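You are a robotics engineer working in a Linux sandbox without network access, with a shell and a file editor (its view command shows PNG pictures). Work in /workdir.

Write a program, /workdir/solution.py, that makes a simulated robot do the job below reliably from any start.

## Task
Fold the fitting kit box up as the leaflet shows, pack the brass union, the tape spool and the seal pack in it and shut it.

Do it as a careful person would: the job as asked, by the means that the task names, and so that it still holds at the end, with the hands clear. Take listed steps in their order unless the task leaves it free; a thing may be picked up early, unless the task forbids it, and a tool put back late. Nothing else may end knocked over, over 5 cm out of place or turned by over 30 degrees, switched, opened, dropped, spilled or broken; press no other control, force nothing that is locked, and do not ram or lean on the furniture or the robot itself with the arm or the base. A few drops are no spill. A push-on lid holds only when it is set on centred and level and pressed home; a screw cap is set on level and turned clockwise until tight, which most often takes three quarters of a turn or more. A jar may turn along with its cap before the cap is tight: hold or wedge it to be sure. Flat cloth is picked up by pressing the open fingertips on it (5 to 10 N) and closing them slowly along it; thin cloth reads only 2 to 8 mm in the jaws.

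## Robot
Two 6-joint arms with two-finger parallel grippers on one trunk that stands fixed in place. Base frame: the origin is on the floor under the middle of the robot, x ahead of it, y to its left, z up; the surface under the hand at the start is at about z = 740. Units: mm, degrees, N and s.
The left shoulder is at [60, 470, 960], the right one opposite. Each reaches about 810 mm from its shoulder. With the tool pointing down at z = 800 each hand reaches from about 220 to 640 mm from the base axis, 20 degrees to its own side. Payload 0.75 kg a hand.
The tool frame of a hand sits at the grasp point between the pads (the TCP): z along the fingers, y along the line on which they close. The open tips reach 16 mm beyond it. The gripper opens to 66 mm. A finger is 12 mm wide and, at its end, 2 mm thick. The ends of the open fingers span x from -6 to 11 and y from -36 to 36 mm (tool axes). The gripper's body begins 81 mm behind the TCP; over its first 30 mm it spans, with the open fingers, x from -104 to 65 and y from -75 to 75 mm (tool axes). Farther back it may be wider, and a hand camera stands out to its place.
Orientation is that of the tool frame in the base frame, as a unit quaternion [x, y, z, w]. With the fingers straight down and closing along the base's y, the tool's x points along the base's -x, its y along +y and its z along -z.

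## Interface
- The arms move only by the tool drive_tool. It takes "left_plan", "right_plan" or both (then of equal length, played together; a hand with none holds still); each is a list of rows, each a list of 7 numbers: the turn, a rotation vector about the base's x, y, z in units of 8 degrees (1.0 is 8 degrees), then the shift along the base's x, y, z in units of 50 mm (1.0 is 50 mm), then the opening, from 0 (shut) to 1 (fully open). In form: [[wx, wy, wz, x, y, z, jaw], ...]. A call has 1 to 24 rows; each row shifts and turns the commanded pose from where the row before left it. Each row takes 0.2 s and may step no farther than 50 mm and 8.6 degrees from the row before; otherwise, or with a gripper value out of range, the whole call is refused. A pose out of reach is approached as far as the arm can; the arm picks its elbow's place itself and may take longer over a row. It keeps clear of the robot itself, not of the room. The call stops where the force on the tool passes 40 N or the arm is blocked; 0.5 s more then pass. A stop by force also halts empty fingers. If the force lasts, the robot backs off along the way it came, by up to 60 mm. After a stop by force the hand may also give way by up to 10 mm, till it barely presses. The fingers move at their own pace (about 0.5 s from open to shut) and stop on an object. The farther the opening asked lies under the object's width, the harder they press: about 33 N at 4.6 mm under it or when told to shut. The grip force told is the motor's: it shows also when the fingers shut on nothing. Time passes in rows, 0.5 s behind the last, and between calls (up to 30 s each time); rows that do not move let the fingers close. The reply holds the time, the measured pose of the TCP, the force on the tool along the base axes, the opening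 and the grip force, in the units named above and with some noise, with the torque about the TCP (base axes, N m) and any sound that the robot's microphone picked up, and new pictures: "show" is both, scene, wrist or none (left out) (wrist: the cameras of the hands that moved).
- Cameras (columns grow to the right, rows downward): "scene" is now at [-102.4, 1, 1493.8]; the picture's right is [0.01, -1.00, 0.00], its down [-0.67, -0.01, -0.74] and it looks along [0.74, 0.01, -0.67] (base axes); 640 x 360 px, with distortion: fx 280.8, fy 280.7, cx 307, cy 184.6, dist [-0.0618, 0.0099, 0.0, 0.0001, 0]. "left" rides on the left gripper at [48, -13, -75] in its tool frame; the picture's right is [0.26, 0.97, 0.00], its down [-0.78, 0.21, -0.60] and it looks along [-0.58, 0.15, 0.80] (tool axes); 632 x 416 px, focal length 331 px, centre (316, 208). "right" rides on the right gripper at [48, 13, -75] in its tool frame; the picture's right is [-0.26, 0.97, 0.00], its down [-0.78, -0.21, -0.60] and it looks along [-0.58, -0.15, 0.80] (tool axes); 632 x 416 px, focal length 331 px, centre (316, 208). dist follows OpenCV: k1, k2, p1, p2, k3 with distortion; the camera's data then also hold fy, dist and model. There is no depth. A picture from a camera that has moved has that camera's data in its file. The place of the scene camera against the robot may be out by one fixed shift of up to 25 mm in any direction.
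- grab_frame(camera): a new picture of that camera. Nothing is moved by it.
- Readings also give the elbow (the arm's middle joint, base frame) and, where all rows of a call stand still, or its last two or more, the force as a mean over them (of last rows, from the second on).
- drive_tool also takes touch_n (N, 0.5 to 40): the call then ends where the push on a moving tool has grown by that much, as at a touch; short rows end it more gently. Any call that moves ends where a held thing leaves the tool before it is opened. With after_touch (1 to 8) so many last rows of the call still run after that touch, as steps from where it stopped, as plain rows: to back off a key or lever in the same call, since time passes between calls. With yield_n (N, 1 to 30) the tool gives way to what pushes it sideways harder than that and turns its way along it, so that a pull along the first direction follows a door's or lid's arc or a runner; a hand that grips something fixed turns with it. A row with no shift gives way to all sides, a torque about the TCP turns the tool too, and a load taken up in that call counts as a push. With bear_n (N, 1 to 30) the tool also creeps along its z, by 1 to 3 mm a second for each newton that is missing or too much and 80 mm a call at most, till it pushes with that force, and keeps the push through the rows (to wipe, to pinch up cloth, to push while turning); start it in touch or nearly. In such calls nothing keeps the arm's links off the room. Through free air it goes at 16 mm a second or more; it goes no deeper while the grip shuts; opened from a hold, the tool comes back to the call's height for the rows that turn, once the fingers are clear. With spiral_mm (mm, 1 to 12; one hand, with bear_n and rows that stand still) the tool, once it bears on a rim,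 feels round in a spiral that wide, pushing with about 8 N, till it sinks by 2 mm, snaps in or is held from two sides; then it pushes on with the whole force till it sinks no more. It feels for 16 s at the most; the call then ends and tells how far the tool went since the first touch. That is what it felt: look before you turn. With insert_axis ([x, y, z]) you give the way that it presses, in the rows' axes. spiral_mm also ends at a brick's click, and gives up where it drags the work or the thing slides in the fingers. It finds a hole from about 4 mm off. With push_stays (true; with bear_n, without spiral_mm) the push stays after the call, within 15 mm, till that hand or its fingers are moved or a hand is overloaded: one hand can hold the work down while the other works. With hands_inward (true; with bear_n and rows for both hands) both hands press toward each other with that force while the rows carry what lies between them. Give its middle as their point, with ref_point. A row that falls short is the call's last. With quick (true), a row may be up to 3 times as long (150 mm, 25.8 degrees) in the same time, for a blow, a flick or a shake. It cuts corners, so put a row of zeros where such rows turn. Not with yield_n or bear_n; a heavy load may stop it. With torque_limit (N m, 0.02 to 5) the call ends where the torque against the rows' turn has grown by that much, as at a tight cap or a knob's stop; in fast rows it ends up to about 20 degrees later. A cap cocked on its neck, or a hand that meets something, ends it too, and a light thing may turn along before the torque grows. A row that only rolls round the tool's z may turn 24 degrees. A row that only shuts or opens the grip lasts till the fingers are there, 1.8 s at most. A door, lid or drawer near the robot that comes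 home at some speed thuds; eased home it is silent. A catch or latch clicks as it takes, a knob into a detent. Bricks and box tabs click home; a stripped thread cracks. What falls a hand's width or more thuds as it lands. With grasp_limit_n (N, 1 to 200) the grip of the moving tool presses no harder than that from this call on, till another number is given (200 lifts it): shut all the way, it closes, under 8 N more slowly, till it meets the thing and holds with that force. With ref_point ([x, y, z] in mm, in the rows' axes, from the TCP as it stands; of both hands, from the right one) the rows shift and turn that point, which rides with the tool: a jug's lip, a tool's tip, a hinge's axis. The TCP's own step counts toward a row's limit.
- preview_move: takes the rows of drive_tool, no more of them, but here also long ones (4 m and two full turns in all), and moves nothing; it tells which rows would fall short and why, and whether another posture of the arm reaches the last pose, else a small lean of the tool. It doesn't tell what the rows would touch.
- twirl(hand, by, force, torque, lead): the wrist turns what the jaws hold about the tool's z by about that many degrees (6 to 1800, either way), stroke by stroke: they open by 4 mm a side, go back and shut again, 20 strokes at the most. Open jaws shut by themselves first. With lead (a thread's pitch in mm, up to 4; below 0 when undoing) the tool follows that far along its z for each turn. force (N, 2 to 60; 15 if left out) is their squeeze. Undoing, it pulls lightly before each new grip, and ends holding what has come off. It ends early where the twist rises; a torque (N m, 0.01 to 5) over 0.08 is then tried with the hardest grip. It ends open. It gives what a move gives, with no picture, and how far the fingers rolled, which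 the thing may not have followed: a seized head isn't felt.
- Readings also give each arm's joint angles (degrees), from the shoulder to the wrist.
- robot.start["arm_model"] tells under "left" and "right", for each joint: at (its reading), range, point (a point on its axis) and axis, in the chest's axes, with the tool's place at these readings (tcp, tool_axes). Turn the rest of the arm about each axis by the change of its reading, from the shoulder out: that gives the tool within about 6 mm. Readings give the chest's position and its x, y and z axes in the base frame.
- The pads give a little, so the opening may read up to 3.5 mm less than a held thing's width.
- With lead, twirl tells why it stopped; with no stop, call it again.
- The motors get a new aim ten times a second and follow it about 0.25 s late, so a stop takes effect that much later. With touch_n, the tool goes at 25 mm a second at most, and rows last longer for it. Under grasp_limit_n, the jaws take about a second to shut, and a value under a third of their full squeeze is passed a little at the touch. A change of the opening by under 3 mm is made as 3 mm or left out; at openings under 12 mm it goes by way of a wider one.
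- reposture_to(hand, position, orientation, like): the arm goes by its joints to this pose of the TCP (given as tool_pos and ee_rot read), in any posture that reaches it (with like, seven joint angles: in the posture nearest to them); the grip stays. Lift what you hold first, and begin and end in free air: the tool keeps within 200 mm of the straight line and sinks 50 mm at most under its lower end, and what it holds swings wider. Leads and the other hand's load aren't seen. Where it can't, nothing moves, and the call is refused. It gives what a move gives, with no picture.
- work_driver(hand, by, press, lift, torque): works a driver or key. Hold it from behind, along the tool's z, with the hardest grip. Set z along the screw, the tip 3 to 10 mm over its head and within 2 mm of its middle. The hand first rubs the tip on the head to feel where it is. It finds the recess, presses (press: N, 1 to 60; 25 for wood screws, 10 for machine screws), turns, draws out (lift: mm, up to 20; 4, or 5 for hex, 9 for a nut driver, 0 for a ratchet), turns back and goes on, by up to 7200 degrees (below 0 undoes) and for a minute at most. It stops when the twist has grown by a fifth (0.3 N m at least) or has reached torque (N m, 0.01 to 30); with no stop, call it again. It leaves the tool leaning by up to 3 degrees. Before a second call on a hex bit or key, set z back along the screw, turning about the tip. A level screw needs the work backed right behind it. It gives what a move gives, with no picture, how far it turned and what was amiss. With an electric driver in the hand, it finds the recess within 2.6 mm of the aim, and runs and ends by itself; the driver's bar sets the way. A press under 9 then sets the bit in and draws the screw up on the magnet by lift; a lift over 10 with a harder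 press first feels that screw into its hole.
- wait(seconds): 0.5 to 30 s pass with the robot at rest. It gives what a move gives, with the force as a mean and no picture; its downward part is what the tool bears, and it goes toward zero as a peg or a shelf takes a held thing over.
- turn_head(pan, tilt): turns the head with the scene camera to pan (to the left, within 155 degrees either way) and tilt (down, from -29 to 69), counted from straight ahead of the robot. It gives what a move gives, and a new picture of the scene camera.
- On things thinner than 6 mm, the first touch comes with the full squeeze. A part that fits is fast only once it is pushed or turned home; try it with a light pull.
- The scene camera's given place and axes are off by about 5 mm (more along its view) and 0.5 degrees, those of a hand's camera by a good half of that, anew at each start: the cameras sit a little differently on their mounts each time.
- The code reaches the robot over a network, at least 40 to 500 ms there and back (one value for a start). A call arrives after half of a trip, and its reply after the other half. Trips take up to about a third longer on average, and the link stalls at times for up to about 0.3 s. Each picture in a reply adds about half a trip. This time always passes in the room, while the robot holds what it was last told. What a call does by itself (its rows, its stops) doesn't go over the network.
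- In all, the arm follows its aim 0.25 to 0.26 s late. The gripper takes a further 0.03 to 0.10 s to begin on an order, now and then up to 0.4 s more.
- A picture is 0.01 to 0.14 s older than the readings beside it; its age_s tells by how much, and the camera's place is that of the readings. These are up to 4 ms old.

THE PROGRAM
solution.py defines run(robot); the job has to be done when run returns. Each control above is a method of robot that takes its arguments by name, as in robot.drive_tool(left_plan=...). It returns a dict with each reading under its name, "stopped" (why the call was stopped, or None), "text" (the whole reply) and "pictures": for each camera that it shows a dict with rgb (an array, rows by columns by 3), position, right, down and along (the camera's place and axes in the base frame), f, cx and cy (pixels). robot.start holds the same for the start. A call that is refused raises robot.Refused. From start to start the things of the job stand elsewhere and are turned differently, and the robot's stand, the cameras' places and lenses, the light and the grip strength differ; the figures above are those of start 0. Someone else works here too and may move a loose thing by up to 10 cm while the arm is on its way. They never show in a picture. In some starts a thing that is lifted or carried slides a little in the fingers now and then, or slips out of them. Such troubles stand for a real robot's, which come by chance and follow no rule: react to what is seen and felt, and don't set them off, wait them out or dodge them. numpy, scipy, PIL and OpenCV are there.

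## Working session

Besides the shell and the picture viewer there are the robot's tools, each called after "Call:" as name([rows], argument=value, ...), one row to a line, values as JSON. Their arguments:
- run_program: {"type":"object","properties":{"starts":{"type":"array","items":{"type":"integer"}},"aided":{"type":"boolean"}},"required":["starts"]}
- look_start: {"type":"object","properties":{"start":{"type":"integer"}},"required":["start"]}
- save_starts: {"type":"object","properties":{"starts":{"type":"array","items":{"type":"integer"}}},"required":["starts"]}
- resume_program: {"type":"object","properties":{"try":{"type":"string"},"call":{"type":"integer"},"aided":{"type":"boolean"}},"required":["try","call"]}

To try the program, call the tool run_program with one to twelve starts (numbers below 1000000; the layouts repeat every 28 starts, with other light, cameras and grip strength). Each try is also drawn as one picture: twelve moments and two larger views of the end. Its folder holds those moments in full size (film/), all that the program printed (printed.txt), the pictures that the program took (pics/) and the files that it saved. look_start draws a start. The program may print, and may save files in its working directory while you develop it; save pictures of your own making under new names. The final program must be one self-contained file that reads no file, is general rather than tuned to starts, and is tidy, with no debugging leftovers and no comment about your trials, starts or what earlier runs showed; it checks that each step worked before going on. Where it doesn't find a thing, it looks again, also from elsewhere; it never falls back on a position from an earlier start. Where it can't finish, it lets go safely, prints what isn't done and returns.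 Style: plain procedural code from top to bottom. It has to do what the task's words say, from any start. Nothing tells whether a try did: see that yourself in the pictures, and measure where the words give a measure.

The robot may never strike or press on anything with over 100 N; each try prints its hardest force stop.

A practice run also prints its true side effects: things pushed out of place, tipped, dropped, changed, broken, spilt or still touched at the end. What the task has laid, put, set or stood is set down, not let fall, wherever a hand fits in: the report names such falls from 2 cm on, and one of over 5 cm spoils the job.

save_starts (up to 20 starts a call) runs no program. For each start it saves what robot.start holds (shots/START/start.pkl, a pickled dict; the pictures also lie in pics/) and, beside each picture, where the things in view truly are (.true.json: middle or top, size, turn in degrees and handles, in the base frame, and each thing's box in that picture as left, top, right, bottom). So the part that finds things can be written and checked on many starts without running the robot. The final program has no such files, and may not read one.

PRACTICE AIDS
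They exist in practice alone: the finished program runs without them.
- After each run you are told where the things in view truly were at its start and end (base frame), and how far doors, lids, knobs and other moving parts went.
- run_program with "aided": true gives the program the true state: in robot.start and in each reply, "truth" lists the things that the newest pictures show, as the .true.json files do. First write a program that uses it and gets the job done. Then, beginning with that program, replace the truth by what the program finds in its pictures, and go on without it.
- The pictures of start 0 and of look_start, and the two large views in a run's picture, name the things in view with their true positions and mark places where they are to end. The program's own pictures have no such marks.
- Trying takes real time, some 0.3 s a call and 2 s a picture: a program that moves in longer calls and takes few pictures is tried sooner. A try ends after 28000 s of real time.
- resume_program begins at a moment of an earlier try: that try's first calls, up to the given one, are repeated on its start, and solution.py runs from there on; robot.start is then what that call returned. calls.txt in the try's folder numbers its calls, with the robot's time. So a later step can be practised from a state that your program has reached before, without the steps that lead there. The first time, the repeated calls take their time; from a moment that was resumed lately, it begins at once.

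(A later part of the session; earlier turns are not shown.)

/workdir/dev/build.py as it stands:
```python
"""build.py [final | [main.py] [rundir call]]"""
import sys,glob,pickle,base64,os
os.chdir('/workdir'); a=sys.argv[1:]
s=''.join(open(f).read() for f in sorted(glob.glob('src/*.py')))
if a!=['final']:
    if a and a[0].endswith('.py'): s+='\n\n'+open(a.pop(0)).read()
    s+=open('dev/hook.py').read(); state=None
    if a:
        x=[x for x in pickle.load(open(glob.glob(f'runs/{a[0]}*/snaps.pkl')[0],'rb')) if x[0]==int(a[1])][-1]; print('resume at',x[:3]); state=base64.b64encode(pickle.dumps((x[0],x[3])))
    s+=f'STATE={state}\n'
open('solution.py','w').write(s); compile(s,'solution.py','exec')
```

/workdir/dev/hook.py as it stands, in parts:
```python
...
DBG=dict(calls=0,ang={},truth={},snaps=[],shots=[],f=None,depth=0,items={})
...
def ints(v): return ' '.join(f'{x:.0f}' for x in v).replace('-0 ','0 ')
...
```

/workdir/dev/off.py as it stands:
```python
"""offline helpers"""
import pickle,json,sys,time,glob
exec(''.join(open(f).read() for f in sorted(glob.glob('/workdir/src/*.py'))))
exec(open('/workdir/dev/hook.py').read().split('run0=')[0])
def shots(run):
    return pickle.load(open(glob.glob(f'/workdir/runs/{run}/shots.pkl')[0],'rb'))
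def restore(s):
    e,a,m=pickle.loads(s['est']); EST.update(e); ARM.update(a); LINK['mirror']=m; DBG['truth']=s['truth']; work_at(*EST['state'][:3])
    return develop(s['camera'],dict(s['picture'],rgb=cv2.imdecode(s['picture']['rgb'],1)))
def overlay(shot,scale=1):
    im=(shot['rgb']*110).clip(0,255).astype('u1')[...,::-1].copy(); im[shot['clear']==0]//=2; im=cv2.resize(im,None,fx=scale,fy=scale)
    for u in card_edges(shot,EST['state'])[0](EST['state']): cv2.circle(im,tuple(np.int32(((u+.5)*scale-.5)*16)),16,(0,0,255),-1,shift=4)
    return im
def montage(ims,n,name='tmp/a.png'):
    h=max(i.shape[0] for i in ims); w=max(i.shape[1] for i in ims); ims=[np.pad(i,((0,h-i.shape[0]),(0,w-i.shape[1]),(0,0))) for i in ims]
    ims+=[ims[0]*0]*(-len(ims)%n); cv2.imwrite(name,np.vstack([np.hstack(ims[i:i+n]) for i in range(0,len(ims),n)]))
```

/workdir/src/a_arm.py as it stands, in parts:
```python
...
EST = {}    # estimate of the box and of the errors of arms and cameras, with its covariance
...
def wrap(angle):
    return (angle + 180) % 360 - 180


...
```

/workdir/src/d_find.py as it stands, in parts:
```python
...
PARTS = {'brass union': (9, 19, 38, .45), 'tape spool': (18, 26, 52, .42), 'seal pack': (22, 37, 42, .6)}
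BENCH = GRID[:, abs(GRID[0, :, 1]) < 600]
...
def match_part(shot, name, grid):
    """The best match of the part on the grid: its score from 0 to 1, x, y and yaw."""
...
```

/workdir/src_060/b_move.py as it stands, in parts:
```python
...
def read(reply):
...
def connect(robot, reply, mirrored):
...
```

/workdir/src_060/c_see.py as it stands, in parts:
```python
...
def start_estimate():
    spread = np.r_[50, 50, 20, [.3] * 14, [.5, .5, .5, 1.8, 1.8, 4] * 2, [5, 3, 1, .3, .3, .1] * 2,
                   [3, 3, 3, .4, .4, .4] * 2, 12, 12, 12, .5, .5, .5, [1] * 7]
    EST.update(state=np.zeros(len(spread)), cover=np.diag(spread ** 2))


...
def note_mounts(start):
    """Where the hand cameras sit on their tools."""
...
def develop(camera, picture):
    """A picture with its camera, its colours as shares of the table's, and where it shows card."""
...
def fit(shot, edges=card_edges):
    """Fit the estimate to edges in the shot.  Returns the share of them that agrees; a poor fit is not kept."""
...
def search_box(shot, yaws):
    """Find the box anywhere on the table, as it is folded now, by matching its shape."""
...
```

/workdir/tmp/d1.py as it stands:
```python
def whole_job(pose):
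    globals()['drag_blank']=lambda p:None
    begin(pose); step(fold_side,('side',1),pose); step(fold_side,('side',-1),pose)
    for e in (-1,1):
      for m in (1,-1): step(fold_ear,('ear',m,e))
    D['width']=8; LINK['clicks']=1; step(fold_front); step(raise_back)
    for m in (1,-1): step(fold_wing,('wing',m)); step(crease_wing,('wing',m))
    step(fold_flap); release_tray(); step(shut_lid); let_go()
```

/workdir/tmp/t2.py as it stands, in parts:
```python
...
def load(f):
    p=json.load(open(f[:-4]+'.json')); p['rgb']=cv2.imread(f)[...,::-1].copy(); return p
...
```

Call:
save_starts(starts=[1000,1001,1002,1003,1004,1005,1006,1007,1008,1009,1010,1011,1012,1013,1014,1015,1016,1017,1018,1019])

```text
shots/1000: start.pkl, pics/000_scene.true.json, pics/000_right.true.json, pics/000_left.true.json
shots/1001: start.pkl, pics/000_scene.true.json, pics/000_right.true.json, pics/000_left.true.json
shots/1002: start.pkl, pics/000_scene.true.json, pics/000_right.true.json, pics/000_left.true.json
shots/1003: start.pkl, pics/000_scene.true.json, pics/000_right.true.json, pics/000_left.true.json
shots/1004: start.pkl, pics/000_scene.true.json, pics/000_right.true.json, pics/000_left.true.json
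shots/1005: start.pkl, pics/000_scene.true.json, pics/000_right.true.json, pics/000_left.true.json
shots/1006: start.pkl, pics/000_scene.true.json, pics/000_right.true.json, pics/000_left.true.json
shots/1007: start.pkl, pics/000_scene.true.json, pics/000_right.true.json, pics/000_left.true.json
shots/1008: start.pkl, pics/000_scene.true.json, pics/000_right.true.json, pics/000_left.true.json
shots/1009: start.pkl, pics/000_scene.true.json, pics/000_right.true.json, pics/000_left.true.json
shots/1010: start.pkl, pics/000_scene.true.json, pics/000_right.true.json, pics/000_left.true.json
shots/1011: start.pkl, pics/000_scene.true.json, pics/000_right.true.json, pics/000_left.true.json
shots/1012: start.pkl, pics/000_scene.true.json, pics/000_right.true.json, pics/000_left.true.json
shots/1013: start.pkl, pics/000_scene.true.json, pics/000_right.true.json, pics/000_left.true.json
shots/1014: start.pkl, pics/000_scene.true.json, pics/000_right.true.json, pics/000_left.true.json
shots/1015: start.pkl, pics/000_scene.true.json, pics/000_right.true.json, pics/000_left.true.json
shots/1016: start.pkl, pics/000_scene.true.json, pics/000_right.true.json, pics/000_left.true.json
shots/1017: start.pkl, pics/000_scene.true.json, pics/000_right.true.json, pics/000_left.true.json
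shots/1018: start.pkl, pics/000_scene.true.json, pics/000_right.true.json, pics/000_left.true.json
shots/1019: start.pkl, pics/000_scene.true.json, pics/000_right.true.json, pics/000_left.true.json
```

```bash
cd /workdir && cat > tmp/q3.py <<'E'
exec(open('dev/off.py').read())
import os
DBG['f']=open('/dev/null','w')
ims=[]
for n in map(int,sys.argv[1:]):
    st=pickle.load(open(f'shots/{n}/start.pkl','rb')); T={x['name']:x for x in (lambda j:j if isinstance(j,list) else j.get('things',j))(json.load(open(f'shots/{n}/pics/000_scene.true.json')))}
    start_estimate(); connect(None,st,False); note_mounts(st)
    shot=develop('scene',st['pictures']['scene']); fits={}
    ims.append(cv2.resize(st['pictures']['scene']['rgb'][...,::-1],None,fx=.5,fy=.5,interpolation=cv2.INTER_AREA))
    for first in (90,270):
        start_estimate(); search_box(shot, range(first, first + 180, 4)); sh=fit(shot); fits[sh]=dict(EST)
    EST.update(fits[max(fits)]); b=T['fitting kit box']
    s=f"{n} {n%28} {max(fits):.2f}/{min(fits):.2f} err {ints(np.r_[EST['state'][:2]-b['centre'][:2],wrap(EST['state'][2]-b['yaw'])])} yaw {b['yaw']:.0f} at {ints(b['centre'][:2])}"
    for name in PARTS:
        r=match_part(shot,name,BENCH); s+=f" | {name[:4]} {r[0]:.2f} "+(f"{np.linalg.norm(np.array(r[1:3])-T[name]['centre'][:2]):.0f}" if name in T else 'hid')
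    print(s)
montage(ims,5)
E
python3 tmp/q3.py $(seq 1000 1019)
```

```text
1000 20 0.95/0.52 err -3 -1 1 yaw -178 at 478 57 | bras 0.86 7 | tape 0.68 4 | seal 0.87 1
1001 21 0.94/0.58 err -7 -6 -1 yaw 157 at 444 56 | bras 0.84 11 | tape 0.72 10 | seal 0.82 13
1002 22 1.00/0.62 err 2 -6 0 yaw 168 at 421 74 | bras 0.85 8 | tape 0.71 7 | seal 0.87 12
1003 23 0.89/0.46 err -1 0 -1 yaw -156 at 440 42 | bras 0.89 2 | tape 0.68 4 | seal 0.87 7
1004 24 0.96/0.46 err 5 0 1 yaw -175 at 395 72 | bras 0.85 1 | tape 0.70 4 | seal 0.84 8
1005 25 0.98/0.51 err -10 7 0 yaw 168 at 485 13 | bras 0.79 12 | tape 0.65 14 | seal 0.77 16
1006 26 0.97/0.55 err -1 -3 -1 yaw -177 at 436 149 | bras 0.83 6 | tape 0.70 3 | seal 0.89 7
1007 27 0.98/0.58 err -5 -9 -0 yaw -165 at 436 106 | bras 0.81 13 | tape 0.64 13 | seal 0.87 12
1008 0 1.00/0.50 err -2 7 -0 yaw -162 at 427 121 | bras 0.89 7 | tape 0.72 7 | seal 0.89 6
1009 1 0.97/0.54 err -14 -4 1 yaw -168 at 391 172 | bras 0.86 21 | tape 0.72 19 | seal 0.88 6
1010 2 0.97/0.46 err -2 2 1 yaw 177 at 462 145 | bras 0.88 3 | tape 0.76 4 | seal 0.89 3
1011 3 0.82/0.47 err -12 -7 -0 yaw 158 at 397 87 | bras 0.82 16 | tape 0.66 17 | seal 0.83 9
1012 4 1.00/0.55 err -8 2 -0 yaw -176 at 398 68 | bras 0.85 6 | tape 0.69 7 | seal 0.88 11
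1013 5 0.85/0.51 err -6 11 -0 yaw 150 at 487 70 | bras 0.81 12 | tape 0.69 12 | seal 0.84 14
1014 6 0.87/0.50 err -8 -5 0 yaw -25 at 352 32 | bras 0.89 13 | tape 0.72 7 | seal 0.91 7
1015 7 0.99/0.51 err 0 9 1 yaw -174 at 367 135 | bras 0.87 9 | tape 0.67 11 | seal 0.86 10
1016 8 0.98/0.52 err -12 -5 0 yaw -172 at 484 187 | bras 0.87 16 | tape 0.70 16 | seal 0.87 10
1017 9 0.98/0.53 err -1 4 -0 yaw -162 at 426 31 | bras 0.81 3 | tape 0.69 6 | seal 0.62 10
1018 10 0.98/0.55 err -3 -2 -0 yaw 179 at 474 144 | bras 0.82 9 | tape 0.69 4 | seal 0.90 4
1019 11 0.95/0.52 err -3 -2 -0 yaw -26 at 400 -36 | bras 0.87 6 | tape 0.72 1 | seal 0.89 4
```

View /workdir/tmp/a.png

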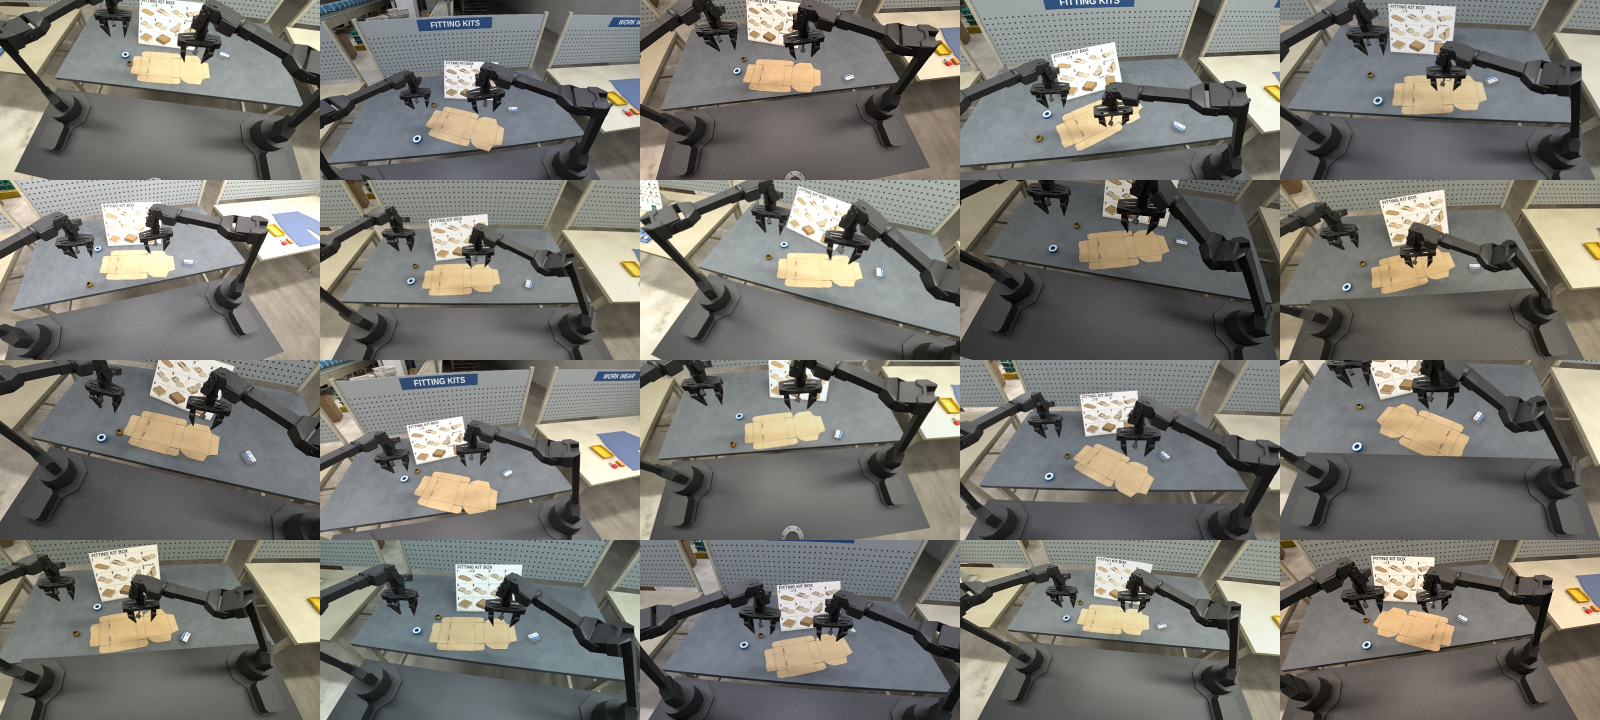

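```bash
cd /workdir && python3 dev/build.py && python3 dev/dry.py "exec(open('tmp/d1.py').read()); whole_job(HOME)" | tail -3; cp -r src src_066
```

```text
   -> True 23s
shut_lid ()
   -> True 42s
```

Call:
run_program(starts=[45,34,39,42,53,37,47,33,31,44,36,35], aided=true)

```text
start 45: the program ran to its end; ended at 884 s after 342 calls; force stops 0; side effects: none; picture: runs/067_start45/film.png
truly, at the start (base frame, mm): fitting kit box middle [456.0, 99.0, 741.0], turned 162.0 degrees; brass union middle [516.0, 366.0, 752.0], turned 125.0 degrees; fitting kit box inside top [455.0, 97.0, 743.0], turned 162.0 degrees; tape spool middle [434.0, 344.0, 749.0], turned 10.0 degrees; seal pack middle [463.0, -337.0, 751.0], turned -33.0 degrees; fitting kit box right lid wing middle [298.0, -73.0, 741.0], turned to 0.0 degrees (shut 90.0, open 0.0); fitting kit box right back ear middle [321.0, 30.0, 741.0], turned to 0.0 degrees (shut 90.0, open 0.0); fitting kit box right front ear middle [387.0, 234.0, 741.0], turned to -0.0 degrees (shut 90.0, open 0.0); fitting kit box lid middle [391.0, -100.0, 741.0], turned to 0.0 degrees (shut 90.0, open 0.0); fitting kit box back wall middle [423.0, -3.0, 741.0], turned to -0.0 degrees (shut 90.0, open 0.0); fitting kit box right side middle [354.0, 132.0, 741.0], turned to -0.0 degrees (shut 90.0, open 0.0); fitting kit box inner wall middle [507.0, 255.0, 741.0], turned to -0.0 degrees (shut 90.0, open 0.0); fitting kit box wall top middle [498.0, 228.0, 741.0], turned to -0.0 degrees (shut 90.0, open 0.0); fitting kit box lid flap middle [361.0, -193.0, 741.0], turned to 0.0 degrees (shut 90.0, open 0.0); fitting kit box front wall middle [489.0, 201.0, 741.0], turned to -0.0 degrees (shut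 90.0, open 0.0); fitting kit box left lid wing middle [482.0, -133.0, 741.0], turned to 0.0 degrees (shut 90.0, open 0.0)
truly, at the end (base frame, mm): fitting kit box middle [393.0, 5.0, 741.0], turned -178.0 degrees; brass union middle [360.0, 32.0, 755.0], turned 49.0 degrees; fitting kit box inside top [393.0, 3.0, 743.0], turned -178.0 degrees; tape spool middle [423.0, 38.0, 752.0], turned -70.0 degrees; seal pack middle [364.0, -33.0, 754.0], turned 90.0 degrees; fitting kit box wall top middle [390.0, 84.0, 793.0], turned to 88.1 degrees (shut 90.0, open 0.0); fitting kit box front wall middle [390.0, 87.0, 767.0], turned to 89.4 degrees (shut 90.0, open 0.0); fitting kit box inner wall middle [391.0, 80.0, 768.0], turned to 91.1 degrees (shut 90.0, open 0.0); fitting kit box back wall middle [395.0, -78.0, 767.0], turned to 87.7 degrees (shut 90.0, open 0.0); fitting kit box lid middle [393.0, -2.0, 790.0], turned to 94.1 degrees (shut 90.0, open 0.0); fitting kit box right side middle [311.0, 3.0, 767.0], turned to 89.6 degrees (shut 90.0, open 0.0); fitting kit box right lid wing middle [317.0, -1.0, 770.0], turned to 93.0 degrees (shut 90.0, open 0.0); fitting kit box left side middle [474.0, 7.0, 767.0], turned to 89.6 degrees (shut 90.0, open 0.0); box leaflet middle [767.0, 113.0, 873.0], turned -101.0 degrees
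truly, parts that move: fitting kit box right lid wing turns from 90 (shut) to 0 (open) degrees: 0 at the start, 0 to 156.9 on the way, 93 at the end; fitting kit box right back ear turns from 90 (shut) to 0 (open) degrees: 0 at the start, -38 to 154 on the way, 89.7 at the end; fitting kit box right front ear turns from 90 (shut) to 0 (open) degrees: -0 at the start, -38 to 153.9 on the way, 89.6 at the end; fitting kit box lid turns from 90 (shut) to 0 (open) degrees: 0 at the start, -1.8 to 94.1 on the way, 94.1 at the end; fitting kit box back wall turns from 90 (shut) to 0 (open) degrees: -0 at the start, -2.7 to 90.5 on the way, 87.7 at the end; fitting kit box right side turns from 90 (shut) to 0 (open) degrees: -0 at the start, -0 to 149.2 on the way, 89.6 at the end; fitting kit box inner wall turns from 90 (shut) to 0 (open) degrees: -0 at the start, -0 to 109.4 on the way, 91.1 at the end; fitting kit box wall top turns from 90 (shut) to 0 (open) degrees: -0 at the start, -0 to 89.9 on the way, 88.1 at the end
The box is folded, packed and shut.

start 34: the program ran to its end; ended at 750 s after 330 calls; force stops 0; side effects: none; picture: runs/067_start34/film.png
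truly, at the start (base frame, mm): fitting kit box middle [352.0, 32.0, 741.0], turned -25.0 degrees; brass union middle [537.0, 477.0, 752.0], turned -135.0 degrees; fitting kit box inside top [352.0, 33.0, 743.0], turned -25.0 degrees; tape spool middle [256.0, 415.0, 749.0], turned 82.0 degrees; seal pack middle [468.0, -232.0, 751.0], turned 146.0 degrees; fitting kit box front wall middle [306.0, -65.0, 741.0], turned to -0.0 degrees (shut 90.0, open 0.0); fitting kit box left side middle [255.0, 77.0, 741.0], turned to -0.0 degrees (shut 90.0, open 0.0); fitting kit box left front ear middle [209.0, -20.0, 741.0], turned to -0.0 degrees (shut 90.0, open 0.0); fitting kit box wall top middle [294.0, -91.0, 741.0], turned to -0.0 degrees (shut 90.0, open 0.0); fitting kit box inner wall middle [282.0, -117.0, 741.0], turned to 0.0 degrees (shut 90.0, open 0.0); fitting kit box right side middle [449.0, -14.0, 741.0], turned to -0.0 degrees (shut 90.0, open 0.0); fitting kit box right front ear middle [403.0, -111.0, 741.0], turned to -0.0 degrees (shut 90.0, open 0.0); fitting kit box back wall middle [397.0, 129.0, 741.0], turned to -0.0 degrees (shut 90.0, open 0.0); fitting kit box left back ear middle [300.0, 174.0, 741.0], turned to 0.0 degrees (shut 90.0, open 0.0); fitting kit box right back ear middle [494.0, 83.0, 741.0], turned to 0.0 degrees (shut 90.0, open 0.0); fitting kit box left lid wing middle [354.0, 265.0, 741.0], turned to 0.0 degrees (shut 90.0, open 0.0)
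truly, at the end (base frame, mm): fitting kit box middle [388.0, -8.0, 741.0], turned -2.0 degrees; tape spool middle [419.0, 25.0, 752.0], turned 9.0 degrees; fitting kit box wall top middle [385.0, -87.0, 793.0], turned to 89.5 degrees (shut 90.0, open 0.0); fitting kit box front wall middle [385.0, -90.0, 767.0], turned to 89.4 degrees (shut 90.0, open 0.0); fitting kit box inner wall middle [385.0, -83.0, 767.0], turned to 89.7 degrees (shut 90.0, open 0.0); fitting kit box back wall middle [391.0, 74.0, 767.0], turned to 87.6 degrees (shut 90.0, open 0.0); fitting kit box lid middle [388.0, -1.0, 790.0], turned to 94.2 degrees (shut 90.0, open 0.0); fitting kit box left side middle [306.0, -5.0, 767.0], turned to 89.7 degrees (shut 90.0, open 0.0); fitting kit box left lid wing middle [312.0, -1.0, 770.0], turned to 93.1 degrees (shut 90.0, open 0.0); fitting kit box right side middle [470.0, -12.0, 767.0], turned to 89.7 degrees (shut 90.0, open 0.0); box leaflet middle [761.0, 196.0, 873.0], turned -70.0 degrees
truly, parts that move: fitting kit box front wall turns from 90 (shut) to 0 (open) degrees: -0 at the start, -0.1 to 90.5 on the way, 89.4 at the end; fitting kit box left side turns from 90 (shut) to 0 (open) degrees: -0 at the start, -0 to 150.2 on the way, 89.7 at the end; fitting kit box left front ear turns from 90 (shut) to 0 (open) degrees: -0 at the start, -42.1 to 153.5 on the way, 89.6 at the end; fitting kit box wall top turns from 90 (shut) to 0 (open) degrees: -0 at the start, -0 to 96.9 on the way, 89.5 at the end; fitting kit box inner wall turns from 90 (shut) to 0 (open) degrees: 0 at the start, -0.1 to 109.3 on the way, 89.7 at the end; fitting kit box right side turns from 90 (shut) to 0 (open) degrees: -0 at the start, -0 to 153.7 on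 the way, 89.7 at the end; fitting kit box right front ear turns from 90 (shut) to 0 (open) degrees: -0 at the start, -53.9 to 150.3 on the way, 89.6 at the end; fitting kit box back wall turns from 90 (shut) to 0 (open) degrees: -0 at the start, -2.6 to 90.5 on the way, 87.6 at the end
The box is folded, packed and shut.

start 39: the program ran to its end; ended at 877 s after 377 calls; force stops 0; side effects: none; picture: runs/067_start39/film.png
truly, at the start (base frame, mm): fitting kit box middle [400.0, -36.0, 741.0], turned -26.0 degrees; brass union middle [525.0, 330.0, 752.0], turned 76.0 degrees; fitting kit box inside top [401.0, -34.0, 743.0], turned -26.0 degrees; tape spool middle [330.0, 307.0, 749.0], turned -154.0 degrees; seal pack middle [425.0, -298.0, 751.0], turned 44.0 degrees; fitting kit box front wall middle [354.0, -133.0, 741.0], turned to -0.0 degrees (shut 90.0, open 0.0); fitting kit box wall top middle [341.0, -159.0, 741.0], turned to -0.0 degrees (shut 90.0, open 0.0); fitting kit box inner wall middle [329.0, -184.0, 741.0], turned to 0.0 degrees (shut 90.0, open 0.0); fitting kit box left front ear middle [257.0, -87.0, 741.0], turned to -0.0 degrees (shut 90.0, open 0.0); fitting kit box left back ear middle [350.0, 107.0, 741.0], turned to 0.0 degrees (shut 90.0, open 0.0); fitting kit box left side middle [303.0, 10.0, 741.0], turned to -0.0 degrees (shut 90.0, open 0.0); fitting kit box right front ear middle [450.0, -179.0, 741.0], turned to -0.0 degrees (shut 90.0, open 0.0); fitting kit box left lid wing middle [405.0, 197.0, 741.0], turned to 0.0 degrees (shut 90.0, open 0.0); fitting kit box right side middle [497.0, -82.0, 741.0], turned to -0.0 degrees (shut 90.0, open 0.0); fitting kit box back wall middle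 [446.0, 61.0, 741.0], turned to -0.0 degrees (shut 90.0, open 0.0); fitting kit box lid middle [490.0, 153.0, 741.0], turned to 0.0 degrees (shut 90.0, open 0.0)
truly, at the end (base frame, mm): fitting kit box middle [384.0, -14.0, 741.0], turned -2.0 degrees; tape spool middle [415.0, 20.0, 752.0], turned 117.0 degrees; fitting kit box wall top middle [381.0, -92.0, 793.0], turned to 89.3 degrees (shut 90.0, open 0.0); fitting kit box front wall middle [381.0, -96.0, 767.0], turned to 89.4 degrees (shut 90.0, open 0.0); fitting kit box inner wall middle [381.0, -88.0, 767.0], turned to 89.9 degrees (shut 90.0, open 0.0); fitting kit box back wall middle [387.0, 69.0, 767.0], turned to 87.6 degrees (shut 90.0, open 0.0); fitting kit box lid middle [384.0, -7.0, 790.0], turned to 94.4 degrees (shut 90.0, open 0.0); fitting kit box left side middle [302.0, -11.0, 767.0], turned to 90.2 degrees (shut 90.0, open 0.0); fitting kit box right side middle [465.0, -17.0, 767.0], turned to 89.7 degrees (shut 90.0, open 0.0)
truly, parts that move: fitting kit box front wall turns from 90 (shut) to 0 (open) degrees: -0 at the start, -0.1 to 90.5 on the way, 89.4 at the end; fitting kit box wall top turns from 90 (shut) to 0 (open) degrees: -0 at the start, -0 to 97.2 on the way, 89.3 at the end; fitting kit box inner wall turns from 90 (shut) to 0 (open) degrees: 0 at the start, 0 to 109.8 on the way, 89.9 at the end; fitting kit box left front ear turns from 90 (shut) to 0 (open) degrees: -0 at the start, -60.3 to 154.1 on the way, 89.6 at the end; fitting kit box left back ear turns from 90 (shut) to 0 (open) degrees: 0 at the start, -60.2 to 153.9 on the way, 89.5 at the end; fitting kit box left side turns from 90 (shut) to 0 (open) degrees: -0 at the start, -0 to 155.3 on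 the way, 90.2 at the end; fitting kit box right front ear turns from 90 (shut) to 0 (open) degrees: -0 at the start, -34.7 to 152.3 on the way, 89.6 at the end; fitting kit box left lid wing turns from 90 (shut) to 0 (open) degrees: 0 at the start, 0 to 156.9 on the way, 88 at the end
The box is folded, packed and shut.

start 42: the program ran to its end; ended at 874 s after 342 calls; force stops 0; side effects: none; picture: runs/067_start42/film.png
truly, at the start (base frame, mm): fitting kit box middle [450.0, -3.0, 741.0], turned 157.0 degrees; brass union middle [643.0, 214.0, 752.0], turned -119.0 degrees; fitting kit box inside top [450.0, -4.0, 743.0], turned 157.0 degrees; tape spool middle [505.0, 273.0, 749.0], turned -129.0 degrees; seal pack middle [468.0, -439.0, 751.0], turned -145.0 degrees; fitting kit box lid middle [368.0, -195.0, 741.0], turned to -0.0 degrees (shut 90.0, open 0.0); fitting kit box back wall middle [408.0, -101.0, 741.0], turned to -0.0 degrees (shut 90.0, open 0.0); fitting kit box left lid wing middle [455.0, -236.0, 741.0], turned to 0.0 degrees (shut 90.0, open 0.0); fitting kit box right lid wing middle [278.0, -160.0, 741.0], turned to 0.0 degrees (shut 90.0, open 0.0); fitting kit box lid flap middle [329.0, -284.0, 741.0], turned to 0.0 degrees (shut 90.0, open 0.0); fitting kit box left back ear middle [507.0, -143.0, 741.0], turned to 0.0 degrees (shut 90.0, open 0.0); fitting kit box right back ear middle [310.0, -58.0, 741.0], turned to 0.0 degrees (shut 90.0, open 0.0); fitting kit box left side middle [549.0, -45.0, 741.0], turned to -0.0 degrees (shut 90.0, open 0.0); fitting kit box right side middle [352.0, 40.0, 741.0], turned to -0.0 degrees (shut 90.0, open 0.0); fitting kit box right front ear middle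 [395.0, 138.0, 741.0], turned to -0.0 degrees (shut 90.0, open 0.0); fitting kit box front wall middle [493.0, 96.0, 741.0], turned to -0.0 degrees (shut 90.0, open 0.0)
truly, at the end (base frame, mm): fitting kit box middle [390.0, 13.0, 741.0], turned -176.0 degrees; brass union middle [358.0, 42.0, 755.0], turned 168.0 degrees; fitting kit box inside top [390.0, 12.0, 743.0], turned -176.0 degrees; tape spool middle [423.0, 44.0, 752.0], turned 177.0 degrees; seal pack middle [364.0, -28.0, 754.0], turned -88.0 degrees; fitting kit box wall top middle [385.0, 92.0, 793.0], turned to 88.2 degrees (shut 90.0, open 0.0); fitting kit box front wall middle [385.0, 95.0, 767.0], turned to 89.4 degrees (shut 90.0, open 0.0); fitting kit box inner wall middle [385.0, 88.0, 768.0], turned to 91.0 degrees (shut 90.0, open 0.0); fitting kit box back wall middle [395.0, -69.0, 767.0], turned to 87.7 degrees (shut 90.0, open 0.0); fitting kit box lid middle [390.0, 6.0, 789.0], turned to 94.8 degrees (shut 90.0, open 0.0); fitting kit box right side middle [308.0, 8.0, 767.0], turned to 89.7 degrees (shut 90.0, open 0.0); fitting kit box left side middle [471.0, 19.0, 767.0], turned to 89.7 degrees (shut 90.0, open 0.0)
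truly, parts that move: fitting kit box lid turns from 90 (shut) to 0 (open) degrees: -0 at the start, -2.1 to 94.8 on the way, 94.8 at the end; fitting kit box back wall turns from 90 (shut) to 0 (open) degrees: -0 at the start, -2.6 to 90.5 on the way, 87.7 at the end; fitting kit box left lid wing turns from 90 (shut) to 0 (open) degrees: 0 at the start, 0 to 156 on the way, 92.4 at the end; fitting kit box right lid wing turns from 90 (shut) to 0 (open) degrees: 0 at the start, 0 to 161.1 on the way, 89.4 at the end; fitting kit box lid flap turns from 90 (shut) to 0 (open) degrees: 0 at the start, -12.3 to 127.1 on the way, 85 at the end; fitting kit box left back ear turns from 90 (shut) to 0 (open) degrees: 0 at the start, -35.4 to 154.5 on the way, 89.6 at the end; fitting kit box right back ear turns from 90 (shut) to 0 (open) degrees: 0 at the start, -42.9 to 153.8 on the way, 89.5 at the end; fitting kit box left side turns from 90 (shut) to 0 (open) degrees: -0 at the start, -0 to 148.7 on the way, 89.7 at the end
The box is folded, packed and shut.

start 53: the program ran to its end; ended at 901 s after 366 calls; force stops 0; side effects: none; picture: runs/067_start53/film.png
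truly, at the start (base frame, mm): fitting kit box middle [485.0, 13.0, 741.0], turned 168.0 degrees; brass union middle [369.0, 277.0, 752.0], turned -63.0 degrees; fitting kit box inside top [485.0, 11.0, 743.0], turned 168.0 degrees; tape spool middle [674.0, 222.0, 749.0], turned -153.0 degrees; seal pack middle [389.0, -405.0, 751.0], turned 72.0 degrees; fitting kit box right front ear middle [402.0, 140.0, 741.0], turned to -0.0 degrees (shut 90.0, open 0.0); fitting kit box inner wall middle [518.0, 174.0, 741.0], turned to -0.0 degrees (shut 90.0, open 0.0); fitting kit box wall top middle [513.0, 146.0, 741.0], turned to -0.0 degrees (shut 90.0, open 0.0); fitting kit box right lid wing middle [348.0, -176.0, 741.0], turned to 0.0 degrees (shut 90.0, open 0.0); fitting kit box right back ear middle [359.0, -70.0, 741.0], turned to 0.0 degrees (shut 90.0, open 0.0); fitting kit box front wall middle [507.0, 118.0, 741.0], turned to -0.0 degrees (shut 90.0, open 0.0); fitting kit box right side middle [380.0, 34.0, 741.0], turned to -0.0 degrees (shut 90.0, open 0.0); fitting kit box lid middle [443.0, -192.0, 741.0], turned to 0.0 degrees (shut 90.0, open 0.0); fitting kit box back wall middle [464.0, -92.0, 741.0], turned to -0.0 degrees (shut 90.0, open 0.0); fitting kit box lid flap middle [424.0, -288.0, 741.0], turned to 0.0 degrees (shut 90.0, open 0.0); fitting kit box left front ear middle [612.0, 96.0, 741.0], turned to -0.0 degrees (shut 90.0, open 0.0)
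truly, at the end (base frame, mm): fitting kit box middle [391.0, 8.0, 741.0], turned -178.0 degrees; brass union middle [359.0, 40.0, 755.0], turned -141.0 degrees; fitting kit box inside top [391.0, 6.0, 743.0], turned -178.0 degrees; tape spool middle [421.0, 39.0, 752.0], turned 140.0 degrees; seal pack middle [361.0, -32.0, 754.0], turned 91.0 degrees; fitting kit box wall top middle [388.0, 87.0, 793.0], turned to 87.9 degrees (shut 90.0, open 0.0); fitting kit box front wall middle [388.0, 90.0, 767.0], turned to 89.4 degrees (shut 90.0, open 0.0); fitting kit box inner wall middle [388.0, 83.0, 768.0], turned to 91.3 degrees (shut 90.0, open 0.0); fitting kit box back wall middle [393.0, -75.0, 767.0], turned to 87.6 degrees (shut 90.0, open 0.0); fitting kit box lid middle [391.0, 1.0, 790.0], turned to 94.5 degrees (shut 90.0, open 0.0); fitting kit box right side middle [309.0, 5.0, 767.0], turned to 89.8 degrees (shut 90.0, open 0.0); fitting kit box left side middle [472.0, 11.0, 767.0], turned to 89.7 degrees (shut 90.0, open 0.0); box leaflet middle [760.0, -79.0, 873.0], turned -99.0 degrees
truly, parts that move: fitting kit box right front ear turns from 90 (shut) to 0 (open) degrees: -0 at the start, -54.3 to 153.9 on the way, 89.6 at the end; fitting kit box inner wall turns from 90 (shut) to 0 (open) degrees: -0 at the start, -0 to 110.9 on the way, 91.3 at the end; fitting kit box wall top turns from 90 (shut) to 0 (open) degrees: -0 at the start, -0 to 95.7 on the way, 87.9 at the end; fitting kit box right lid wing turns from 90 (shut) to 0 (open) degrees: 0 at the start, 0 to 156.5 on the way, 88 at the end; fitting kit box right back ear turns from 90 (shut) to 0 (open) degrees: 0 at the start, -54.3 to 153.1 on the way, 89.5 at the end; fitting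 kit box front wall turns from 90 (shut) to 0 (open) degrees: -0 at the start, -0.1 to 90.5 on the way, 89.4 at the end; fitting kit box right side turns from 90 (shut) to 0 (open) degrees: -0 at the start, -0 to 153.5 on the way, 89.8 at the end; fitting kit box lid turns from 90 (shut) to 0 (open) degrees: 0 at the start, -1.4 to 94.5 on the way, 94.5 at the end
The box is folded, packed and shut.

start 37: the program ran to its end; ended at 821 s after 374 calls; force stops 0; side effects: none; picture: runs/067_start37/film.png
truly, at the start (base frame, mm): fitting kit box middle [426.0, 31.0, 741.0], turned -162.0 degrees; brass union middle [550.0, 281.0, 752.0], turned -83.0 degrees; fitting kit box inside top [426.0, 29.0, 743.0], turned -162.0 degrees; tape spool middle [459.0, 366.0, 749.0], turned 126.0 degrees; seal pack middle [653.0, -314.0, 751.0], turned 31.0 degrees; fitting kit box inner wall middle [376.0, 188.0, 741.0], turned to -0.0 degrees (shut 90.0, open 0.0); fitting kit box wall top middle [384.0, 161.0, 741.0], turned to -0.0 degrees (shut 90.0, open 0.0); fitting kit box front wall middle [393.0, 133.0, 741.0], turned to -0.0 degrees (shut 90.0, open 0.0); fitting kit box right back ear middle [356.0, -103.0, 741.0], turned to 0.0 degrees (shut 90.0, open 0.0); fitting kit box right side middle [324.0, -1.0, 741.0], turned to -0.0 degrees (shut 90.0, open 0.0); fitting kit box left front ear middle [495.0, 166.0, 741.0], turned to -0.0 degrees (shut 90.0, open 0.0); fitting kit box right front ear middle [291.0, 101.0, 741.0], turned to -0.0 degrees (shut 90.0, open 0.0); fitting kit box back wall middle [458.0, -71.0, 741.0], turned to -0.0 degrees (shut 90.0, open 0.0); fitting kit box right lid wing middle [398.0, -201.0, 741.0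], turned to 0.0 degrees (shut 90.0, open 0.0); fitting kit box lid middle [489.0, -168.0, 741.0], turned to 0.0 degrees (shut 90.0, open 0.0); fitting kit box left side middle [528.0, 64.0, 741.0], turned to -0.0 degrees (shut 90.0, open 0.0)
truly, at the end (base frame, mm): fitting kit box middle [384.0, 9.0, 741.0], turned 179.0 degrees; brass union middle [355.0, 33.0, 755.0], turned -153.0 degrees; fitting kit box inside top [384.0, 7.0, 743.0], turned 179.0 degrees; tape spool middle [416.0, 40.0, 752.0], turned 58.0 degrees; seal pack middle [353.0, -27.0, 754.0], turned 88.0 degrees; fitting kit box wall top middle [385.0, 88.0, 793.0], turned to 88.7 degrees (shut 90.0, open 0.0); fitting kit box front wall middle [385.0, 91.0, 767.0], turned to 89.4 degrees (shut 90.0, open 0.0); fitting kit box inner wall middle [385.0, 84.0, 767.0], turned to 90.5 degrees (shut 90.0, open 0.0); fitting kit box lid middle [384.0, 2.0, 789.0], turned to 94.6 degrees (shut 90.0, open 0.0); fitting kit box right side middle [302.0, 10.0, 767.0], turned to 89.7 degrees (shut 90.0, open 0.0); fitting kit box left side middle [466.0, 8.0, 767.0], turned to 89.7 degrees (shut 90.0, open 0.0)
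truly, parts that move: fitting kit box inner wall turns from 90 (shut) to 0 (open) degrees: -0 at the start, -1.6 to 111.1 on the way, 90.5 at the end; fitting kit box wall top turns from 90 (shut) to 0 (open) degrees: -0 at the start, -0 to 96.5 on the way, 88.7 at the end; fitting kit box front wall turns from 90 (shut) to 0 (open) degrees: -0 at the start, -0.1 to 90.5 on the way, 89.4 at the end; fitting kit box right back ear turns from 90 (shut) to 0 (open) degrees: 0 at the start, -37.3 to 153.5 on the way, 89.5 at the end; fitting kit box right side turns from 90 (shut) to 0 (open) degrees: -0 at the start, -0 to 149 on the way, 89.7 at the end; fitting kit box left front ear turns from 90 (shut) to 0 (open) degrees: -0 at the start, -58.5 to 153.4 on the way, 89.6 at the end; fitting kit box right front ear turns from 90 (shut) to 0 (open) degrees: -0 at the start, -37.4 to 154.1 on the way, 89.6 at the end; fitting kit box back wall turns from 90 (shut) to 0 (open) degrees: -0 at the start, -2.7 to 90.5 on the way, 87.7 at the end
The box is folded, packed and shut.

start 47: the program ran to its end; ended at 881 s after 334 calls; force stops 0; side effects: none; picture: runs/067_start47/film.png
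truly, at the start (base frame, mm): fitting kit box middle [449.0, 83.0, 741.0], turned 140.0 degrees; brass union middle [592.0, 338.0, 752.0], turned 87.0 degrees; fitting kit box inside top [447.0, 82.0, 743.0], turned 140.0 degrees; tape spool middle [417.0, 389.0, 749.0], turned 86.0 degrees; seal pack middle [442.0, -318.0, 751.0], turned -7.0 degrees; fitting kit box lid middle [315.0, -78.0, 741.0], turned to -0.0 degrees (shut 90.0, open 0.0); fitting kit box back wall middle [380.0, 0.0, 741.0], turned to -0.0 degrees (shut 90.0, open 0.0); fitting kit box left lid wing middle [387.0, -142.0, 741.0], turned to 0.0 degrees (shut 90.0, open 0.0); fitting kit box right lid wing middle [238.0, -19.0, 741.0], turned to 0.0 degrees (shut 90.0, open 0.0); fitting kit box left back ear middle [462.0, -68.0, 741.0], turned to 0.0 degrees (shut 90.0, open 0.0); fitting kit box lid flap middle [252.0, -153.0, 741.0], turned to -0.0 degrees (shut 90.0, open 0.0); fitting kit box right back ear middle [298.0, 69.0, 741.0], turned to 0.0 degrees (shut 90.0, open 0.0); fitting kit box left side middle [531.0, 14.0, 741.0], turned to -0.0 degrees (shut 90.0, open 0.0); fitting kit box right side middle [366.0, 151.0, 741.0], turned to 0.0 degrees (shut 90.0, open 0.0); fitting kit box right front ear middle [435.0, 234.0, 741.0], turned to -0.0 degrees (shut 90.0, open 0.0); fitting kit box front wall middle [517.0, 165.0, 741.0], turned to -0.0 degrees (shut 90.0, open 0.0)
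truly, at the end (base frame, mm): fitting kit box middle [390.0, 8.0, 741.0], turned -178.0 degrees; brass union middle [357.0, 43.0, 755.0], turned 14.0 degrees; fitting kit box inside top [390.0, 6.0, 743.0], turned -178.0 degrees; tape spool middle [420.0, 38.0, 752.0], turned 13.0 degrees; seal pack middle [359.0, -31.0, 754.0], turned 90.0 degrees; fitting kit box wall top middle [388.0, 86.0, 793.0], turned to 89.6 degrees (shut 90.0, open 0.0); fitting kit box front wall middle [388.0, 90.0, 767.0], turned to 89.4 degrees (shut 90.0, open 0.0); fitting kit box inner wall middle [388.0, 83.0, 767.0], turned to 89.6 degrees (shut 90.0, open 0.0); fitting kit box back wall middle [392.0, -75.0, 767.0], turned to 87.7 degrees (shut 90.0, open 0.0); fitting kit box lid middle [390.0, 1.0, 789.0], turned to 94.7 degrees (shut 90.0, open 0.0); fitting kit box right side middle [308.0, 6.0, 767.0], turned to 89.7 degrees (shut 90.0, open 0.0); fitting kit box right lid wing middle [313.0, 1.0, 770.0], turned to 90.5 degrees (shut 90.0, open 0.0); fitting kit box left side middle [471.0, 10.0, 767.0], turned to 89.7 degrees (shut 90.0, open 0.0)
truly, parts that move: fitting kit box lid turns from 90 (shut) to 0 (open) degrees: -0 at the start, -2.5 to 94.7 on the way, 94.7 at the end; fitting kit box back wall turns from 90 (shut) to 0 (open) degrees: -0 at the start, -2.6 to 90.5 on the way, 87.7 at the end; fitting kit box left lid wing turns from 90 (shut) to 0 (open) degrees: 0 at the start, 0 to 152.4 on the way, 88.3 at the end; fitting kit box right lid wing turns from 90 (shut) to 0 (open) degrees: 0 at the start, 0 to 162 on the way, 90.5 at the end; fitting kit box left back ear turns from 90 (shut) to 0 (open) degrees: 0 at the start, -29.6 to 152.4 on the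 way, 89.5 at the end; fitting kit box lid flap turns from 90 (shut) to 0 (open) degrees: -0 at the start, -14.1 to 124.9 on the way, 85.1 at the end; fitting kit box right back ear turns from 90 (shut) to 0 (open) degrees: 0 at the start, -52 to 153.7 on the way, 89.5 at the end; fitting kit box left side turns from 90 (shut) to 0 (open) degrees: -0 at the start, -0 to 147.3 on the way, 89.7 at the end
The box is folded, packed and shut.

start 33: the program ran to its end; ended at 795 s after 358 calls; force stops 0; side effects: none; picture: runs/067_start33/film.png
truly, at the start (base frame, mm): fitting kit box middle [487.0, 70.0, 741.0], turned 150.0 degrees; brass union middle [534.0, 309.0, 752.0], turned 15.0 degrees; fitting kit box inside top [486.0, 68.0, 743.0], turned 150.0 degrees; tape spool middle [367.0, 380.0, 749.0], turned 166.0 degrees; seal pack middle [542.0, -339.0, 751.0], turned 37.0 degrees; fitting kit box right lid wing middle [296.0, -65.0, 741.0], turned to 0.0 degrees (shut 90.0, open 0.0); fitting kit box lid middle [382.0, -111.0, 741.0], turned to 0.0 degrees (shut 90.0, open 0.0); fitting kit box right back ear middle [341.0, 31.0, 741.0], turned to 0.0 degrees (shut 90.0, open 0.0); fitting kit box back wall middle [433.0, -23.0, 741.0], turned to -0.0 degrees (shut 90.0, open 0.0); fitting kit box right front ear middle [448.0, 216.0, 741.0], turned to -0.0 degrees (shut 90.0, open 0.0); fitting kit box lid flap middle [333.0, -195.0, 741.0], turned to 0.0 degrees (shut 90.0, open 0.0); fitting kit box left lid wing middle [464.0, -163.0, 741.0], turned to 0.0 degrees (shut 90.0, open 0.0); fitting kit box left back ear middle [526.0, -76.0, 741.0], turned to 0.0 degrees (shut 90.0, open 0.0); fitting kit box right side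 middle [394.0, 124.0, 741.0], turned to -0.0 degrees (shut 90.0, open 0.0); fitting kit box wall top middle [555.0, 187.0, 741.0], turned to -0.0 degrees (shut 90.0, open 0.0); fitting kit box inner wall middle [569.0, 212.0, 741.0], turned to -0.0 degrees (shut 90.0, open 0.0)
truly, at the end (base frame, mm): fitting kit box middle [392.0, 14.0, 741.0], turned -177.0 degrees; brass union middle [358.0, 42.0, 755.0], turned -53.0 degrees; fitting kit box inside top [392.0, 12.0, 743.0], turned -177.0 degrees; tape spool middle [420.0, 46.0, 752.0], turned 89.0 degrees; seal pack middle [361.0, -26.0, 754.0], turned 91.0 degrees; fitting kit box wall top middle [388.0, 93.0, 793.0], turned to 89.2 degrees (shut 90.0, open 0.0); fitting kit box front wall middle [388.0, 96.0, 767.0], turned to 89.4 degrees (shut 90.0, open 0.0); fitting kit box inner wall middle [388.0, 89.0, 767.0], turned to 90.0 degrees (shut 90.0, open 0.0); fitting kit box back wall middle [396.0, -68.0, 767.0], turned to 87.7 degrees (shut 90.0, open 0.0); fitting kit box lid middle [392.0, 7.0, 790.0], turned to 94.5 degrees (shut 90.0, open 0.0); fitting kit box right side middle [310.0, 10.0, 767.0], turned to 90.0 degrees (shut 90.0, open 0.0); fitting kit box left side middle [473.0, 18.0, 767.0], turned to 89.7 degrees (shut 90.0, open 0.0)
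truly, parts that move: fitting kit box right lid wing turns from 90 (shut) to 0 (open) degrees: 0 at the start, 0 to 159.6 on the way, 92.5 at the end; fitting kit box lid turns from 90 (shut) to 0 (open) degrees: 0 at the start, -1.7 to 94.5 on the way, 94.5 at the end; fitting kit box right back ear turns from 90 (shut) to 0 (open) degrees: 0 at the start, -54.1 to 153.8 on the way, 89.5 at the end; fitting kit box back wall turns from 90 (shut) to 0 (open) degrees: -0 at the start, -2.8 to 90.5 on the way, 87.7 at the end; fitting kit box right front ear turns from 90 (shut) to 0 (open) degrees: -0 at the start, -54.1 to 154.1 on the way, 89.7 at the end; fitting kit box lid flap turns from 90 (shut) to 0 (open) degrees: 0 at the start, -10.9 to 126.6 on the way, 85.3 at the end; fitting kit box left lid wing turns from 90 (shut) to 0 (open) degrees: 0 at the start, 0 to 158.9 on the way, 92.5 at the end; fitting kit box left back ear turns from 90 (shut) to 0 (open) degrees: 0 at the start, -39.1 to 152.8 on the way, 89.5 at the end
The box is folded, packed and shut.

start 31: the program ran to its end; ended at 786 s after 332 calls; force stops 0; side effects: none; picture: runs/067_start31/film.png
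truly, at the start (base frame, mm): fitting kit box middle [397.0, 87.0, 741.0], turned 158.0 degrees; brass union middle [585.0, 289.0, 752.0], turned -131.0 degrees; fitting kit box inside top [396.0, 85.0, 743.0], turned 158.0 degrees; tape spool middle [526.0, 367.0, 749.0], turned 108.0 degrees; seal pack middle [453.0, -349.0, 751.0], turned -64.0 degrees; fitting kit box back wall middle [356.0, -13.0, 741.0], turned to -0.0 degrees (shut 90.0, open 0.0); fitting kit box lid middle [317.0, -107.0, 741.0], turned to -0.0 degrees (shut 90.0, open 0.0); fitting kit box left back ear middle [455.0, -53.0, 741.0], turned to 0.0 degrees (shut 90.0, open 0.0); fitting kit box right back ear middle [257.0, 29.0, 741.0], turned to 0.0 degrees (shut 90.0, open 0.0); fitting kit box left lid wing middle [406.0, -147.0, 741.0], turned to 0.0 degrees (shut 90.0, open 0.0); fitting kit box right lid wing middle [227.0, -73.0, 741.0], turned to 0.0 degrees (shut 90.0, open 0.0); fitting kit box right front ear middle [339.0, 227.0, 741.0], turned to -0.0 degrees (shut 90.0, open 0.0); fitting kit box wall top middle [449.0, 213.0, 741.0], turned to -0.0 degrees (shut 90.0, open 0.0); fitting kit box front wall middle [438.0, 186.0, 741.0], turned to -0.0 degrees (shut 90.0, open 0.0); fitting kit box inner wall middle [460.0, 239.0, 741.0], turned to -0.0 degrees (shut 90.0, open 0.0); fitting kit box lid flap middle [280.0, -197.0, 741.0], turned to 0.0 degrees (shut 90.0, open 0.0)
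truly, at the end (base frame, mm): fitting kit box middle [384.0, 13.0, 741.0], turned -177.0 degrees; brass union middle [353.0, 40.0, 755.0], turned 163.0 degrees; fitting kit box inside top [384.0, 12.0, 743.0], turned -177.0 degrees; tape spool middle [413.0, 44.0, 752.0], turned 34.0 degrees; seal pack middle [358.0, -28.0, 754.0], turned 92.0 degrees; fitting kit box wall top middle [380.0, 92.0, 793.0], turned to 88.2 degrees (shut 90.0, open 0.0); fitting kit box front wall middle [380.0, 95.0, 767.0], turned to 89.4 degrees (shut 90.0, open 0.0); fitting kit box inner wall middle [380.0, 88.0, 768.0], turned to 91.0 degrees (shut 90.0, open 0.0); fitting kit box back wall middle [388.0, -69.0, 767.0], turned to 87.6 degrees (shut 90.0, open 0.0); fitting kit box lid middle [384.0, 6.0, 790.0], turned to 94.4 degrees (shut 90.0, open 0.0); fitting kit box right side middle [303.0, 9.0, 767.0], turned to 89.8 degrees (shut 90.0, open 0.0); fitting kit box left side middle [466.0, 17.0, 767.0], turned to 89.7 degrees (shut 90.0, open 0.0)
truly, parts that move: fitting kit box back wall turns from 90 (shut) to 0 (open) degrees: -0 at the start, -2.8 to 90.5 on the way, 87.6 at the end; fitting kit box lid turns from 90 (shut) to 0 (open) degrees: -0 at the start, -1.6 to 94.4 on the way, 94.4 at the end; fitting kit box left back ear turns from 90 (shut) to 0 (open) degrees: 0 at the start, -35.5 to 152.5 on the way, 89.5 at the end; fitting kit box right back ear turns from 90 (shut) to 0 (open) degrees: 0 at the start, -53.7 to 153.9 on the way, 89.5 at the end; fitting kit box left lid wing turns from 90 (shut) to 0 (open) degrees: 0 at the start, 0 to 146.9 on the way, 88 at the end; fitting kit box right lid wing turns from 90 (shut) to 0 (open) degrees: 0 at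 the start, 0 to 157.4 on the way, 88.4 at the end; fitting kit box right front ear turns from 90 (shut) to 0 (open) degrees: -0 at the start, -53.8 to 154.3 on the way, 89.6 at the end; fitting kit box wall top turns from 90 (shut) to 0 (open) degrees: -0 at the start, -0 to 94.2 on the way, 88.2 at the end
The box is folded, packed and shut.

start 44: the program ran to its end; ended at 772 s after 342 calls; force stops 0; side effects: none; picture: runs/067_start44/film.png
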